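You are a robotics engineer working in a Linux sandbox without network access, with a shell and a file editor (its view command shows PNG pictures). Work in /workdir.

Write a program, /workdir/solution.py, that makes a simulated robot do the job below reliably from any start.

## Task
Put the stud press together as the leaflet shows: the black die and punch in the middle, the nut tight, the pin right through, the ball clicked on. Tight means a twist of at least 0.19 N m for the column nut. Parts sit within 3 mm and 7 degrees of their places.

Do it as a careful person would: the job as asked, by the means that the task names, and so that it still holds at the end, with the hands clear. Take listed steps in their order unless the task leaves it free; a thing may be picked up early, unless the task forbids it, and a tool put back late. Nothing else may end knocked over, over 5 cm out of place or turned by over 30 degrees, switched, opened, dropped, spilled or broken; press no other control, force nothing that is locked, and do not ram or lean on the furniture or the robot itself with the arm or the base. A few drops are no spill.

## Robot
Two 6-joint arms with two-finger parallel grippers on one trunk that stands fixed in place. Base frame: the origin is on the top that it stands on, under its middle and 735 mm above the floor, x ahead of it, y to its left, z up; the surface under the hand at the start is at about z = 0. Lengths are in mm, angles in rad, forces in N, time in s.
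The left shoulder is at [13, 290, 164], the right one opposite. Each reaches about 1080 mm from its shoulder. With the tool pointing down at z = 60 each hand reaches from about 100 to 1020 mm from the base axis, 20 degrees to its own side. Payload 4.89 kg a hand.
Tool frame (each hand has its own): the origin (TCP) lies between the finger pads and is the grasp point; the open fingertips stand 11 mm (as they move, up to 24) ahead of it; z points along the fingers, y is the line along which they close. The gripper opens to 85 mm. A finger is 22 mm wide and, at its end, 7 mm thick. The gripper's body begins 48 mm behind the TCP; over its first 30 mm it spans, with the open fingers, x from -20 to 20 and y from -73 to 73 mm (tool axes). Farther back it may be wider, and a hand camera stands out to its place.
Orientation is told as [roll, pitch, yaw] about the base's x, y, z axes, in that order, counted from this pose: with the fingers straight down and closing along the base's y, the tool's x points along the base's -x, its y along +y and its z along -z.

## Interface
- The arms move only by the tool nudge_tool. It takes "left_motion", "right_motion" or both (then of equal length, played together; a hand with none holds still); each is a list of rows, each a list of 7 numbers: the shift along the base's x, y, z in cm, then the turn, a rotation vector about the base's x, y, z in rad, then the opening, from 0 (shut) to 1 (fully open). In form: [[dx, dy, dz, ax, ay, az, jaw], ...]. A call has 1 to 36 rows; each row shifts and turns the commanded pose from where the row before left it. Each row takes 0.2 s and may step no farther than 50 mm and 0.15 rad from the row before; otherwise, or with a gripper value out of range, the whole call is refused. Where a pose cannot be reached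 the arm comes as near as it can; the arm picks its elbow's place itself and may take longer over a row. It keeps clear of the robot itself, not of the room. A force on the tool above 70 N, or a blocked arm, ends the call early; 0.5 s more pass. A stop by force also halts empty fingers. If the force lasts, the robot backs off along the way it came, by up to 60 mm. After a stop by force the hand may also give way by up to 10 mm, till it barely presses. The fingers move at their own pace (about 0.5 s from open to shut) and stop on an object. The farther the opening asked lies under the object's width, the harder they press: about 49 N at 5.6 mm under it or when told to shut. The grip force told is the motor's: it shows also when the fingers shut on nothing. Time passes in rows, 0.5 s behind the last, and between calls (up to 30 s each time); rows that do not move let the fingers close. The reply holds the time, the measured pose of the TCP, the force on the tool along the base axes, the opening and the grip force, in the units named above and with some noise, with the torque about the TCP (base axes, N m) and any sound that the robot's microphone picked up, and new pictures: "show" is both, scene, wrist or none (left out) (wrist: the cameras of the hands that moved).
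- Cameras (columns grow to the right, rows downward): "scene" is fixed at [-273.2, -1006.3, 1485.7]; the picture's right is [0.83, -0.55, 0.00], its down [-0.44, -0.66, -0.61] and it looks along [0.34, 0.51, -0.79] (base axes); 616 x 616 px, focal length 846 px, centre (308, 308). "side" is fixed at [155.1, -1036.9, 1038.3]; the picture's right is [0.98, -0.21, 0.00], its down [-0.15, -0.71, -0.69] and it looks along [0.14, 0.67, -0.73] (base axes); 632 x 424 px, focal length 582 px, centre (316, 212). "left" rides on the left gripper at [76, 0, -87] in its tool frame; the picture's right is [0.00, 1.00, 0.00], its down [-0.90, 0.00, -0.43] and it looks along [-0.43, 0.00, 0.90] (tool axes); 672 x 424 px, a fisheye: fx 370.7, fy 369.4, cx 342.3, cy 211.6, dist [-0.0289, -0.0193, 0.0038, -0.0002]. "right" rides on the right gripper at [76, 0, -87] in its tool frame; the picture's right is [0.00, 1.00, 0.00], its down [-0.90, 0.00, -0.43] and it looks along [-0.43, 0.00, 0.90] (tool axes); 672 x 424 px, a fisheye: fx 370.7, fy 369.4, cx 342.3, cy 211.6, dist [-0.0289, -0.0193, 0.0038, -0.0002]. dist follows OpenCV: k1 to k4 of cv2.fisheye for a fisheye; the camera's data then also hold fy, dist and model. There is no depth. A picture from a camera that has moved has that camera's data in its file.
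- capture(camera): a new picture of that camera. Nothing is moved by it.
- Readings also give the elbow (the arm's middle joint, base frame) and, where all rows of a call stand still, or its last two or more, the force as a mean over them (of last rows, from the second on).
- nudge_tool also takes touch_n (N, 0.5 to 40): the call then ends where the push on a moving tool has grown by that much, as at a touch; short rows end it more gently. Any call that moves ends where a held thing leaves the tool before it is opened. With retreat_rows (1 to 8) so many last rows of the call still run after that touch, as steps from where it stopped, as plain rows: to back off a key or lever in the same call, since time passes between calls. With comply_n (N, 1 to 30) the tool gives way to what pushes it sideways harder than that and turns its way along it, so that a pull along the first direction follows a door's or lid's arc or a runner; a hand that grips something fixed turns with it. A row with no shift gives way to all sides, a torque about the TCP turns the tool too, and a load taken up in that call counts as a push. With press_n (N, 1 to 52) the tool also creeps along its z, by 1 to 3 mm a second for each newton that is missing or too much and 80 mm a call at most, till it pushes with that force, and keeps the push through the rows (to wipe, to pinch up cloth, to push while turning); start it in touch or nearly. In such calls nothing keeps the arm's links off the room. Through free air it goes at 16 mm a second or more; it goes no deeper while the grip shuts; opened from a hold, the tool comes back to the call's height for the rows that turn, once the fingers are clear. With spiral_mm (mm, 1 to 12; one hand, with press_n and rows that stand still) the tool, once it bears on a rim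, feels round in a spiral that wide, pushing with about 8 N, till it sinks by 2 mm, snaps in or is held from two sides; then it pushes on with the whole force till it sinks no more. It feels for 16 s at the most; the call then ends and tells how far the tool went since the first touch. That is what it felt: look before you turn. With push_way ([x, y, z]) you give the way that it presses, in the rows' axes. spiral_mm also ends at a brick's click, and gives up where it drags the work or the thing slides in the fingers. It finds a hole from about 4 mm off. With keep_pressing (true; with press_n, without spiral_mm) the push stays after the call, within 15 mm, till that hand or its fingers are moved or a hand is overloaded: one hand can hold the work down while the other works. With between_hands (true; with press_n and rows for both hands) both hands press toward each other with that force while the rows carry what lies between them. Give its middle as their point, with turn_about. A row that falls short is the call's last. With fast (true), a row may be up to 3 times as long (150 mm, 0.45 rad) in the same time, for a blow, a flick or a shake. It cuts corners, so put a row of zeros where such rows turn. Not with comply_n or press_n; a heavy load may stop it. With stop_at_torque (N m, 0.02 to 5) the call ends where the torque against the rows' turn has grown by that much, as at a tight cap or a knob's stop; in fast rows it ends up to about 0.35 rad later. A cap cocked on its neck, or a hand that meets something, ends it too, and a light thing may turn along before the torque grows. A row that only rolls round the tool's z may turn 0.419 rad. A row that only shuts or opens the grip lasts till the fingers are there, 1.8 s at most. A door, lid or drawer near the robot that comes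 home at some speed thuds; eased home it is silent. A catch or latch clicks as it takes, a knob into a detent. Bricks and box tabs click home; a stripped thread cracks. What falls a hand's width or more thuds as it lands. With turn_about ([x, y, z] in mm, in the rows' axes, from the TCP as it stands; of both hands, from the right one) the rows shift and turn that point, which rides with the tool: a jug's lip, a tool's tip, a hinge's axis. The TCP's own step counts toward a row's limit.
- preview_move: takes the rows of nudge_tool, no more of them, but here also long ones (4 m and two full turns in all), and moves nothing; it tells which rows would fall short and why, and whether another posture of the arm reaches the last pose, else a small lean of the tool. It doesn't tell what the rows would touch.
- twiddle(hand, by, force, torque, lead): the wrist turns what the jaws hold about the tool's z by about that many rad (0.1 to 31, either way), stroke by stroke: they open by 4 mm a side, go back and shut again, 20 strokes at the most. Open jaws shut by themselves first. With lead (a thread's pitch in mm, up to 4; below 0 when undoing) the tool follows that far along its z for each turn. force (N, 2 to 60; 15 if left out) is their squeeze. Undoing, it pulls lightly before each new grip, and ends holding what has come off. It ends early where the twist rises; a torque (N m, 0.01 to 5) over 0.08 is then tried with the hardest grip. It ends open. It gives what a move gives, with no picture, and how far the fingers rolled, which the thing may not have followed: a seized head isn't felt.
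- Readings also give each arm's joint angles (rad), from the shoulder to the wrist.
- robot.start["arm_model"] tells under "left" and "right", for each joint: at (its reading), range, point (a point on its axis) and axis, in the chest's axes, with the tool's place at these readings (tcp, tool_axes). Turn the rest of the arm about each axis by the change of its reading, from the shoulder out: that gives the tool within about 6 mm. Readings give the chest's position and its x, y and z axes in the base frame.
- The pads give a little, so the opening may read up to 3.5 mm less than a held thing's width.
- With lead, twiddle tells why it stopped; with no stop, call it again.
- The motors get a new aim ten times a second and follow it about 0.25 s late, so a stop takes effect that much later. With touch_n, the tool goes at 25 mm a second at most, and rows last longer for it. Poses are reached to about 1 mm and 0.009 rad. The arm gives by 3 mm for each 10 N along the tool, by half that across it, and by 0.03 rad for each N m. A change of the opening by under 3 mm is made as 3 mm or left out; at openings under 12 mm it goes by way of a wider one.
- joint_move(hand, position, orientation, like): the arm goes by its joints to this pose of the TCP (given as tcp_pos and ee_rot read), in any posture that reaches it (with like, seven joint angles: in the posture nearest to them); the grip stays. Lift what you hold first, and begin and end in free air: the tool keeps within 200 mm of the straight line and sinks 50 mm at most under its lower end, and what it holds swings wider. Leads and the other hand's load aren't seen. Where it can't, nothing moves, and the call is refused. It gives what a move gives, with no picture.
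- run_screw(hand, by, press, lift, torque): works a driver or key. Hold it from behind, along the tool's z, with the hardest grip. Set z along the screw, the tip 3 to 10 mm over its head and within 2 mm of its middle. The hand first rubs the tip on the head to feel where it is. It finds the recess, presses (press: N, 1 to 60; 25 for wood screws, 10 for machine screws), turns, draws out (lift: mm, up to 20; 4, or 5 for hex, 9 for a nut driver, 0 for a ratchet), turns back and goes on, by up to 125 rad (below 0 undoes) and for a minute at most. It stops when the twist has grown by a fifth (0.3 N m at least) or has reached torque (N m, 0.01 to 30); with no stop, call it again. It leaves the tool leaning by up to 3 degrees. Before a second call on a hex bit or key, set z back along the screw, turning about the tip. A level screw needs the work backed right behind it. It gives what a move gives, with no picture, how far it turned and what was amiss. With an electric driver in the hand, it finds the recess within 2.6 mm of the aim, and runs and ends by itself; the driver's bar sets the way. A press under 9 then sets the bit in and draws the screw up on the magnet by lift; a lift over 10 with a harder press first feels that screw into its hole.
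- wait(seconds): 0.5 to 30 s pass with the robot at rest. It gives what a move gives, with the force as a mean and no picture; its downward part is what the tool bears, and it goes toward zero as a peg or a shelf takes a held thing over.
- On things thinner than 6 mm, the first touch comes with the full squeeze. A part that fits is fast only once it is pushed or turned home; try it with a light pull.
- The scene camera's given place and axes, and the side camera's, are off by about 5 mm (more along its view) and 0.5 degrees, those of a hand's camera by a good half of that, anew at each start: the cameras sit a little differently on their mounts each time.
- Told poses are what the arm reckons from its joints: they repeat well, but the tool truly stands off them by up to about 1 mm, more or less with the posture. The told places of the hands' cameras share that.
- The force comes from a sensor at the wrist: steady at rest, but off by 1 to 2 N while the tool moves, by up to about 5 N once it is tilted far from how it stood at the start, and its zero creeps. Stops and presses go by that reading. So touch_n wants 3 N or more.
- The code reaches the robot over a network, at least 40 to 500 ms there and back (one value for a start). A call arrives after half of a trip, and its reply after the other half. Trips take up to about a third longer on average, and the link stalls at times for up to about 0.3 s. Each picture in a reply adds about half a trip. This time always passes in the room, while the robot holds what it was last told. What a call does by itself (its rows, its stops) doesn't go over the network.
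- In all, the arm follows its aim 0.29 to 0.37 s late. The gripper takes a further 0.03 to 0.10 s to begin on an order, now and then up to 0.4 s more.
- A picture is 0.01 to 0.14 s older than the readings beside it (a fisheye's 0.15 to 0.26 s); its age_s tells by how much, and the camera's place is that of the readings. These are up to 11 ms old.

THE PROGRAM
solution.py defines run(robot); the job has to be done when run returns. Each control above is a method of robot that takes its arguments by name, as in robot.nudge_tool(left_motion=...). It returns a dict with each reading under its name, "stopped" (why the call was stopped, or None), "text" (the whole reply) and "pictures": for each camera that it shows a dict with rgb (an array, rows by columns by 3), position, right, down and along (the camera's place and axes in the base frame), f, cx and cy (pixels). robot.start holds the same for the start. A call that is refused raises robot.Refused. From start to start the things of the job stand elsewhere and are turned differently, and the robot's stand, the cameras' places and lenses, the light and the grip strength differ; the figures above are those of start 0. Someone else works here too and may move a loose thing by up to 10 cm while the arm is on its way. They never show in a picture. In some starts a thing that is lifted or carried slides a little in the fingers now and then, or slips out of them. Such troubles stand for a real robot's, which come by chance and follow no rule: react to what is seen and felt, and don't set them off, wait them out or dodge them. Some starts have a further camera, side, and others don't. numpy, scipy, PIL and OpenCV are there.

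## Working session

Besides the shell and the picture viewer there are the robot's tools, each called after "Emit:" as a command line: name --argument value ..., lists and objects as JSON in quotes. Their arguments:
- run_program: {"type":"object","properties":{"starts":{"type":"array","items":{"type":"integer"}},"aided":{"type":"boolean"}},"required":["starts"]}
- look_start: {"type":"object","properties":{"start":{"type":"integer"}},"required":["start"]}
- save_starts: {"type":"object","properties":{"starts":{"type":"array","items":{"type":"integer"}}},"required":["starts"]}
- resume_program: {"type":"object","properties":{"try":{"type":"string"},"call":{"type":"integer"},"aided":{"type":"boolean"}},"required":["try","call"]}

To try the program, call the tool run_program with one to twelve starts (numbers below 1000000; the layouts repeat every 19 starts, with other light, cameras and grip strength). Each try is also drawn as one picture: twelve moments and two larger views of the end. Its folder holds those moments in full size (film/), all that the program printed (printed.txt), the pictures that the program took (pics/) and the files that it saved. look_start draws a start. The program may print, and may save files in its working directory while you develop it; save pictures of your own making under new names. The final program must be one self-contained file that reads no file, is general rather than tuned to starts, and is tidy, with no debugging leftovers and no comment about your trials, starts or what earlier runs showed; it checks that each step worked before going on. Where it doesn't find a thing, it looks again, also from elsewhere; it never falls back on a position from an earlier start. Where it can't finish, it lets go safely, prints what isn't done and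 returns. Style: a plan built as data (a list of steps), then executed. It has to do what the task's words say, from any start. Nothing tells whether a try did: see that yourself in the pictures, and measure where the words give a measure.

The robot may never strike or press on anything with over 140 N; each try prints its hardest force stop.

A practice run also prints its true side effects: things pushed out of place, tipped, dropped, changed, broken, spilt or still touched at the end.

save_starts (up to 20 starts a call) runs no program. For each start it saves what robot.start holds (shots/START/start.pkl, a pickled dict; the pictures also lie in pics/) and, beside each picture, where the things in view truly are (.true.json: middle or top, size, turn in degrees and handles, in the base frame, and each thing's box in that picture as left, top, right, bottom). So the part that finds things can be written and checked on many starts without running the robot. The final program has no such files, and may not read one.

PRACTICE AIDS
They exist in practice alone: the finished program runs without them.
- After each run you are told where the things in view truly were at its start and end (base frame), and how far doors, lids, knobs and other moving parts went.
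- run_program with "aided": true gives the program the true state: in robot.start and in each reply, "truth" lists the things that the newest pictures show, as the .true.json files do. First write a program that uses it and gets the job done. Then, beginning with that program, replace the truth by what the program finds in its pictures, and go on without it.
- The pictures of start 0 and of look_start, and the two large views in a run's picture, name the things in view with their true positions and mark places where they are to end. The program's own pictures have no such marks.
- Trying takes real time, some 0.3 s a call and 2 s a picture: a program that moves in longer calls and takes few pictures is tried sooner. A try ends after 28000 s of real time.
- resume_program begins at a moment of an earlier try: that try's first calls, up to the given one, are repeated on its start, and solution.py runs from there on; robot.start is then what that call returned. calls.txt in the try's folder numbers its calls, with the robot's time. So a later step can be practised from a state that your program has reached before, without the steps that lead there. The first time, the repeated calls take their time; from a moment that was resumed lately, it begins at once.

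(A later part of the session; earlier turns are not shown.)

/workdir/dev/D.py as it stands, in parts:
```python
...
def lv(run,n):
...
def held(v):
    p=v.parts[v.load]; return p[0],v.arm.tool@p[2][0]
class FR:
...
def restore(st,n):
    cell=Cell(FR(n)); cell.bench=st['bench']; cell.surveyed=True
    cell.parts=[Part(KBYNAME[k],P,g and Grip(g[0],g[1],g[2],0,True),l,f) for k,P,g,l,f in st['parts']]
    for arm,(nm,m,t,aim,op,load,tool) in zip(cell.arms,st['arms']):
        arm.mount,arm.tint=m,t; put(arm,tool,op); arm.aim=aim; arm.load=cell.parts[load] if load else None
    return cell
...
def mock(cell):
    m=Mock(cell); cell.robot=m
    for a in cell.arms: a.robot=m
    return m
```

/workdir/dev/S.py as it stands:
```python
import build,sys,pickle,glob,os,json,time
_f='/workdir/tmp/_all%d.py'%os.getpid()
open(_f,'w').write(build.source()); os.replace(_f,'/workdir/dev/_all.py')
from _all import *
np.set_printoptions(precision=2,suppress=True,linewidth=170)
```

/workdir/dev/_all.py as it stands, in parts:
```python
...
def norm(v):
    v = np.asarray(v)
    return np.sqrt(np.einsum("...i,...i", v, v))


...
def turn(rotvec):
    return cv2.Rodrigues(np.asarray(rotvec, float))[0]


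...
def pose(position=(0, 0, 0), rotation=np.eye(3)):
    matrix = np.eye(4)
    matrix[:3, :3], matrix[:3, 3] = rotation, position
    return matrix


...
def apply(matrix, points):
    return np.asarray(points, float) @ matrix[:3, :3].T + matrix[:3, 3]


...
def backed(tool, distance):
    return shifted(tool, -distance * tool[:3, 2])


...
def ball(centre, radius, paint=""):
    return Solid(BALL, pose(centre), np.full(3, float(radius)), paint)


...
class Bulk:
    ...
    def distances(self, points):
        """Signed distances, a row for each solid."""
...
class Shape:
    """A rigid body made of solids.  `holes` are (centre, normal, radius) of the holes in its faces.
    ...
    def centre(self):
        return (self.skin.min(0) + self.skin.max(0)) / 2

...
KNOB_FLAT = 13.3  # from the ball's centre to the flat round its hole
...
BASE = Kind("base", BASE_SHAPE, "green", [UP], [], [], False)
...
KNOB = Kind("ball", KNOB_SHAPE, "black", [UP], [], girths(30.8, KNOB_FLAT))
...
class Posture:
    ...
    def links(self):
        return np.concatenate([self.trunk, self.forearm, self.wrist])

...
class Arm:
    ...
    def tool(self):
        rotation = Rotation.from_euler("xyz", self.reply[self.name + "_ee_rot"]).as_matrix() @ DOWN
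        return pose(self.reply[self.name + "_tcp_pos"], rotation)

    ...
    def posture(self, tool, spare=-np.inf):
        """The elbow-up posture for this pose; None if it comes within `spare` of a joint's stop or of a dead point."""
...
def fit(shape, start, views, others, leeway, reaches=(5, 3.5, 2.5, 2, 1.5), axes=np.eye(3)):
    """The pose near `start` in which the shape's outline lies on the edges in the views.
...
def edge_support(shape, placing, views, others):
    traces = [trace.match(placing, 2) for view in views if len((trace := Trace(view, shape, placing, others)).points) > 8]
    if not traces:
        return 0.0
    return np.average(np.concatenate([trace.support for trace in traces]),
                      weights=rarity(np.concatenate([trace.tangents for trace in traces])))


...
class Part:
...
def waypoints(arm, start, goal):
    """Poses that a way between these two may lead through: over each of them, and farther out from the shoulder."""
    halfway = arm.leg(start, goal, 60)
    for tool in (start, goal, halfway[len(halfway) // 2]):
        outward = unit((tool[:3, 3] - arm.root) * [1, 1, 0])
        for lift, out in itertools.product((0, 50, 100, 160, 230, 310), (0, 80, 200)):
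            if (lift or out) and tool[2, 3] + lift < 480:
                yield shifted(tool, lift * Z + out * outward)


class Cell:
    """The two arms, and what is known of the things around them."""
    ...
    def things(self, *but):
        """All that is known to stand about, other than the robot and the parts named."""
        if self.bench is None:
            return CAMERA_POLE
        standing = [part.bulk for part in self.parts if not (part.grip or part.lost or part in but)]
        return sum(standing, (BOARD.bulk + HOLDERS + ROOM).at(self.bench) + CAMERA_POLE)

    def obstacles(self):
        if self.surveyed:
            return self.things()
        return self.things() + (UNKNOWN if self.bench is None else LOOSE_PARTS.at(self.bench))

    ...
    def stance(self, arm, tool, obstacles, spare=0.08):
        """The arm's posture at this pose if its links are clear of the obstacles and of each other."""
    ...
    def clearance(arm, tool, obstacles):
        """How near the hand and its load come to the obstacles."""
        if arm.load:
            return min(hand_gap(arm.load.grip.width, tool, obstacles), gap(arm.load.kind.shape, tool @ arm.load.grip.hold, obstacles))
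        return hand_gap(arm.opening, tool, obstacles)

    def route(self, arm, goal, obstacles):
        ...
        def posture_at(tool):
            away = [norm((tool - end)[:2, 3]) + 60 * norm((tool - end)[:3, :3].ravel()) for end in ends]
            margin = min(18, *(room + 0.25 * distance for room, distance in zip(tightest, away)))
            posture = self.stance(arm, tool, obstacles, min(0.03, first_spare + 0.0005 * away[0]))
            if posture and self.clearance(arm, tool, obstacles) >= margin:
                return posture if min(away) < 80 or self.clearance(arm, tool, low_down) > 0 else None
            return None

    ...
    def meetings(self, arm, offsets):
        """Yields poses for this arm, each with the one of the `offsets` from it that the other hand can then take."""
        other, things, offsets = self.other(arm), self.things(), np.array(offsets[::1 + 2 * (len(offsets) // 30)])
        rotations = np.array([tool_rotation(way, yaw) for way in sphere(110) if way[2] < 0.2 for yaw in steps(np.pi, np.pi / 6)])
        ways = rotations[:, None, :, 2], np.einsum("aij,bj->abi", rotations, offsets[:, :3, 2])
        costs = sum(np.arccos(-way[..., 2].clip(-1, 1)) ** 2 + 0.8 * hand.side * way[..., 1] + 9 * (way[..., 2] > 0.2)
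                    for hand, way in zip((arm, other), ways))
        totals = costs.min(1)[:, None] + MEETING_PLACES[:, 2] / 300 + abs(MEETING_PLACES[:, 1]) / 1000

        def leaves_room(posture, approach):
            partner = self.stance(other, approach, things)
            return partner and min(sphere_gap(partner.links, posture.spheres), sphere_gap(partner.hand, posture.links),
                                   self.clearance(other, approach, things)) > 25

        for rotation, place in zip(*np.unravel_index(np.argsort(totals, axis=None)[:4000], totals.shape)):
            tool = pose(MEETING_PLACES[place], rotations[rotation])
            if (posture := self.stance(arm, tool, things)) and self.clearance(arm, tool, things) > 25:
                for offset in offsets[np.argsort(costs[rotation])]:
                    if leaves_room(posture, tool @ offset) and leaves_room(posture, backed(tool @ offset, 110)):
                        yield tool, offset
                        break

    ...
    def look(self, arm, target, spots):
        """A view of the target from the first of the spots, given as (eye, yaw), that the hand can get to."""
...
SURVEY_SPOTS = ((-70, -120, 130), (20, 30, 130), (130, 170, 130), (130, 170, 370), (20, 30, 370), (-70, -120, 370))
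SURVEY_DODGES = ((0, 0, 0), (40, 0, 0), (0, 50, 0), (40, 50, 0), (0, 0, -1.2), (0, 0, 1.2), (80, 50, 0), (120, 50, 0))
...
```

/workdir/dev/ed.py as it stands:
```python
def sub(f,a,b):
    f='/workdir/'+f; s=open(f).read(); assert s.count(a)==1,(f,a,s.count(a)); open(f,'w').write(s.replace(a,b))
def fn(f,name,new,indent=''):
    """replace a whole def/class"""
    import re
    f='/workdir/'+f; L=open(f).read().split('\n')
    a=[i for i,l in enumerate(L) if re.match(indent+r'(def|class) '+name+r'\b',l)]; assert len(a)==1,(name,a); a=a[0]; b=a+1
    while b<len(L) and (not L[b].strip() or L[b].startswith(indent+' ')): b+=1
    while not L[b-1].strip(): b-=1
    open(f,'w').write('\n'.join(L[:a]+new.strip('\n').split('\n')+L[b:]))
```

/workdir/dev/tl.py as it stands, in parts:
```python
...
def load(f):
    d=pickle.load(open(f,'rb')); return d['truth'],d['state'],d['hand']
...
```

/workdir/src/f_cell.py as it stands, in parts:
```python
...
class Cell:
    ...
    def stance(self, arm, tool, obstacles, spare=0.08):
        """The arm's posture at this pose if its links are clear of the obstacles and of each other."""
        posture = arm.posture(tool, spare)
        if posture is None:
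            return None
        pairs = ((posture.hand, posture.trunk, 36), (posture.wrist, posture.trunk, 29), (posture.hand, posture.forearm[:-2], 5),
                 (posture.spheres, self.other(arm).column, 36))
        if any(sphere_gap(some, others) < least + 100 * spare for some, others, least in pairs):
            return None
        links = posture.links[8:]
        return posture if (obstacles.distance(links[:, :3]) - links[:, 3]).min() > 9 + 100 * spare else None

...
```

```bash
cd /workdir/dev; python3 - <<'E'
from ed import *
sub('src/f_cell.py','(0, 50, 100, 160, 230, 310), (0, 80, 200))','(0, 50, 100, 160, 230, 310), (0, 80, 200, -90))')
sub('src/f_cell.py','over each of them, and farther out from the shoulder.','over each of them, nearer to the shoulder and farther out.')
sub('src/f_cell.py','first_spare + 0.0005 * away[0]','first_spare + 0.0003 * away[0]')
sub('src/f_cell.py','''            if (posture := self.stance(arm, tool, things)) and self.clearance(arm, tool, things) > 25:
''','''            posture = self.stance(arm, tool, things)
            if posture and all(self.stance(arm, place, things) and self.clearance(arm, place, things) > 25
                               for place in (tool, backed(tool, 50), backed(tool, 100))):
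''')
E
cat > t36.py <<'E'
"""kinematic test of get_bearings + survey routes on all layouts"""
from D import *
import _all
for n in (map(int,sys.argv[1:]) if sys.argv[1:] else range(19)):
    T=json.load(open(glob.glob(f'../shots/{n}/pics/*scene.true.json')[0])); T=T if isinstance(T,list) else T['things']
    w=[t for t in T if t['name']=='thick washer']
    if not w: print(n,'no washer'); continue
    b=pose(np.array([*(w[0].get('centre') or w[0]['middle'])[:2],0.])+[15,-345,0]); cell=Cell(FR(n)); m=mock(cell); got=[]
    class V: pass
    cell.view=lambda arm:None; cell.past_loads=lambda v:True
    t=time.time(); arm=cell.arms[0]
    for eye_y,target_y in ((0, 0), (150, 30)):
        got.append(cell.look(arm, np.array([400.0, target_y * arm.side, 0]), [(np.array([x, eye_y * arm.side, 400.0]), 0) for x in (260, 320)]))
    cell.parts,cell.bench=[Part(BASE,b,fitted=True)],b; target=apply(b,(45,0,40))
    for arm in cell.arms:
        for distance, pitch, swing in ((380, 0.15, 0), (250, 0.55, -1.3), (240, 0.7, 0), (250, 0.55, 1.3)):
            sight = turn(Z * swing * arm.side) @ [math.sin(pitch), 0, -math.cos(pitch)]
            got.append(cell.look(arm, target, [(target - (distance + more) * sight, swing * arm.side) for more in (0, 40, 80)]))
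    for arm, (eye_x, target_x, y) in itertools.product(cell.arms, SURVEY_SPOTS):
        spots = [(apply(cell.bench, (eye_x + ahead, (y - inward) * arm.side, 390)), yaw * arm.side) for ahead, inward, yaw in SURVEY_DODGES]
        got.append(cell.look(arm, apply(cell.bench, (target_x, 1.05 * y * arm.side, 0)), spots))
    print(n,b[:2,3],''.join('+' if g else '-' for g in got),m.rows,'%.0fs'%(time.time()-t))
E
python3 t36.py
```

```text
0 [345. -60.] ++++++++++++++++++++++ 228 1s
1 [345.  40.] ++++++++++++++++++++++ 227 1s
2 [295. -10.] ++++++----++++++++++++ 164 1s
3 [345. -60.] ++++++++++++++++++++++ 228 1s
4 [345. -10.] ++++++++++++++++++++++ 229 1s
5 [345. -60.] ++++++++++++++++++++++ 229 1s
6 [345. -60.] ++++++++++++++++++++++ 225 1s
7 [295. -10.] ++++++++++++++++++++++ 228 1s
8 [345. -10.] ++++++++++++++++++++++ 229 1s
9 [345.  40.] ++++++++++++++++++++++ 229 1s
10 [295. -60.] ++++++----+++++++++--- 132 1s
11 [345. -10.] ++++++++++++++++++++++ 230 1s
12 [345. -10.] ++++++++++++++++++++++ 229 1s
13 [345.  90.] ++++++++++++++++++++++ 228 1s
14 [345. -10.] ++++++++++++++++++++++ 230 1s
15 [295.  40.] +++++++++++++---++++++ 202 1s
16 [345. -10.] ++++++++++++++++++++++ 232 1s
17 [345. -10.] ++++++++++++++++++++++ 229 1s
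18 [345. -10.] ++++++++++++++++++++++ 227 1s
```

```bash
cd /workdir/dev; cat > t37.py <<'E'
from D import *
for n,b in ((2,(295,-10,0)),(10,(295,-60,0)),(15,(295,40,0)),(7,(295,-10,0))):
    cell=Cell(FR(n)); cell.bench=pose(b); cell.parts=[Part(BASE,cell.bench,fitted=True)]; th=cell.things()
    for a in cell.arms:
        L=a.posture(a.tool).links; d=th.distances(L[8:,:3])-L[8:,3]; i,j=np.unravel_index(d.argmin(),d.shape); print(n,a.name,a.tool[:3,3],'%.0f'%d.min(),th.centre[i,0],L[8+j],8+j,'%.0f'%cell.clearance(a,a.tool,cell.obstacles()))
E
python3 t37.py; ls ../shots/2/pics
```

```text
2 left [561.   11.2 332.8] 108 [305. -35. -25.] [ -3.22 297.54 164.    56.  ] 8 30
2 right [ 581.5 -467.9  330.8] 98 [ 185.  -310.    18.5] [ 107.41 -290.2   164.     56.  ] 8 30
10 left [388.    4.1 358.5] 95 [ -5. 751. 725.] [ 77.08 407.13 588.6   60.  ] 19 30
10 right [ 497.1 -561.2  278.5] 87 [ 185.  -295.    18.5] [ 139.16 -306.92  164.1    56.  ] 8 30
15 left [542.3 243.9 288.9] 108 [305.  15. -25.] [ 48.14 282.51 164.1   56.  ] 8 30
15 right [ 582.9 -272.8  340. ] 100 [961.  40. 725.] [ 582.9  -272.8   581.97   44.  ] 35 30
7 left [559.4  40.6 363.1] 108 [305. -35. -25.] [  1.96 294.6  164.1   56.  ] 8 30
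7 right [ 515.5 -318.1  291.1] 108 [305. -35. -25.] [  69.74 -282.54  164.1    56.  ] 8 30
000_left.json
000_left.png
000_left.true.json
000_right.json
000_right.png
000_right.true.json
000_scene.json
000_scene.png
000_scene.true.json
000_side.json
000_side.png
000_side.true.json
```

```bash
cd /workdir/dev; python3 - <<'E'
from ed import *
sub('src/f_cell.py','links = posture.links[8:]','links = posture.links[9:]  # from above the shoulder on')
E
python3 t36.py 2 7 10 15; cat > t38.py <<'E'
from D import *
# ball radius from pairs of close views, and apparent radius in hand
for s in (1,5,8,9,14):
    fs=sorted(glob.glob(f'../runs/017_start{s}/v*_examine_ball.pkl'))[:2]; vs=[lv(f'017_start{s}',int(os.path.basename(f)[1:4])) for f in fs]
    cell=restore(vs[0].state,s); p=[p for p in cell.parts if p.kind is KNOB][0]; ot=cell.things(p); out=[]
    for r in (15.1,15.4,15.7,16,16.3):
        sh=Shape([ball((0,0,KNOB_FLAT),r,'black')],spacing=2); T=fit(sh,p.pose,vs,ot,(3,3,3,0,0,0),(9,6,4,3,2,1.5)); out.append(edge_support(sh,T,vs,ot))
    v=lv(f'017_start{s}',int(os.path.basename(sorted(glob.glob(f'../runs/017_start{s}/v*_inspect_ball_ball.pkl'))[0])[1:4])); k,H=held(v); ds=[]
    for r in (15.1,15.4,15.7,16,16.3):
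        sh=Shape([ball((0,0,KNOB_FLAT),r,'black')],spacing=2); T=fit(sh,H,[v],ot,(3,3,3,0,0,0),(9,6,4,3,2,1.5)); ds.append(norm(apply(T,Z*KNOB_FLAT)-v.eye)-norm(apply(H,Z*KNOB_FLAT)-v.eye))
    print(s,np.array(out),np.array(ds))
E
python3 t38.py
```

```text
2 [295. -10.] ++++++++++++++++++++++ 231 1s
7 [295. -10.] ++++++++++++++++++++++ 228 1s
10 [295. -60.] ++++++++++++++++++++++ 229 1s
15 [295.  40.] ++++++++++++++++++++++ 231 1s
1 [0.92 0.92 0.8  0.64 0.52] [-5.09 -2.82 -0.4   1.82  4.16]
5 [0.85 0.89 0.78 0.57 0.46] [-4.98 -2.49 -0.1   2.46  5.08]
8 [0.87 0.82 0.62 0.54 0.49] [-3.97 -1.48  0.88  3.38  5.83]
9 [0.86 0.85 0.7  0.64 0.54] [-4.08 -1.71  0.88  3.13  5.63]
14 [0.83 0.87 0.7  0.54 0.47] [-4.14 -1.7   0.71  3.15  5.66]
```

```bash
cd /workdir && wc -l src/*.py dev/x_log.py
```

```text
   305 src/a_geometry.py
   187 src/b_models.py
   200 src/c_arm.py
   221 src/d_vision.py
   197 src/e_finder.py
   244 src/f_cell.py
   169 src/g_scene.py
   143 src/h_grips.py
   238 src/i_actions.py
   113 src/j_plan.py
   103 dev/x_log.py
  2120 total
```

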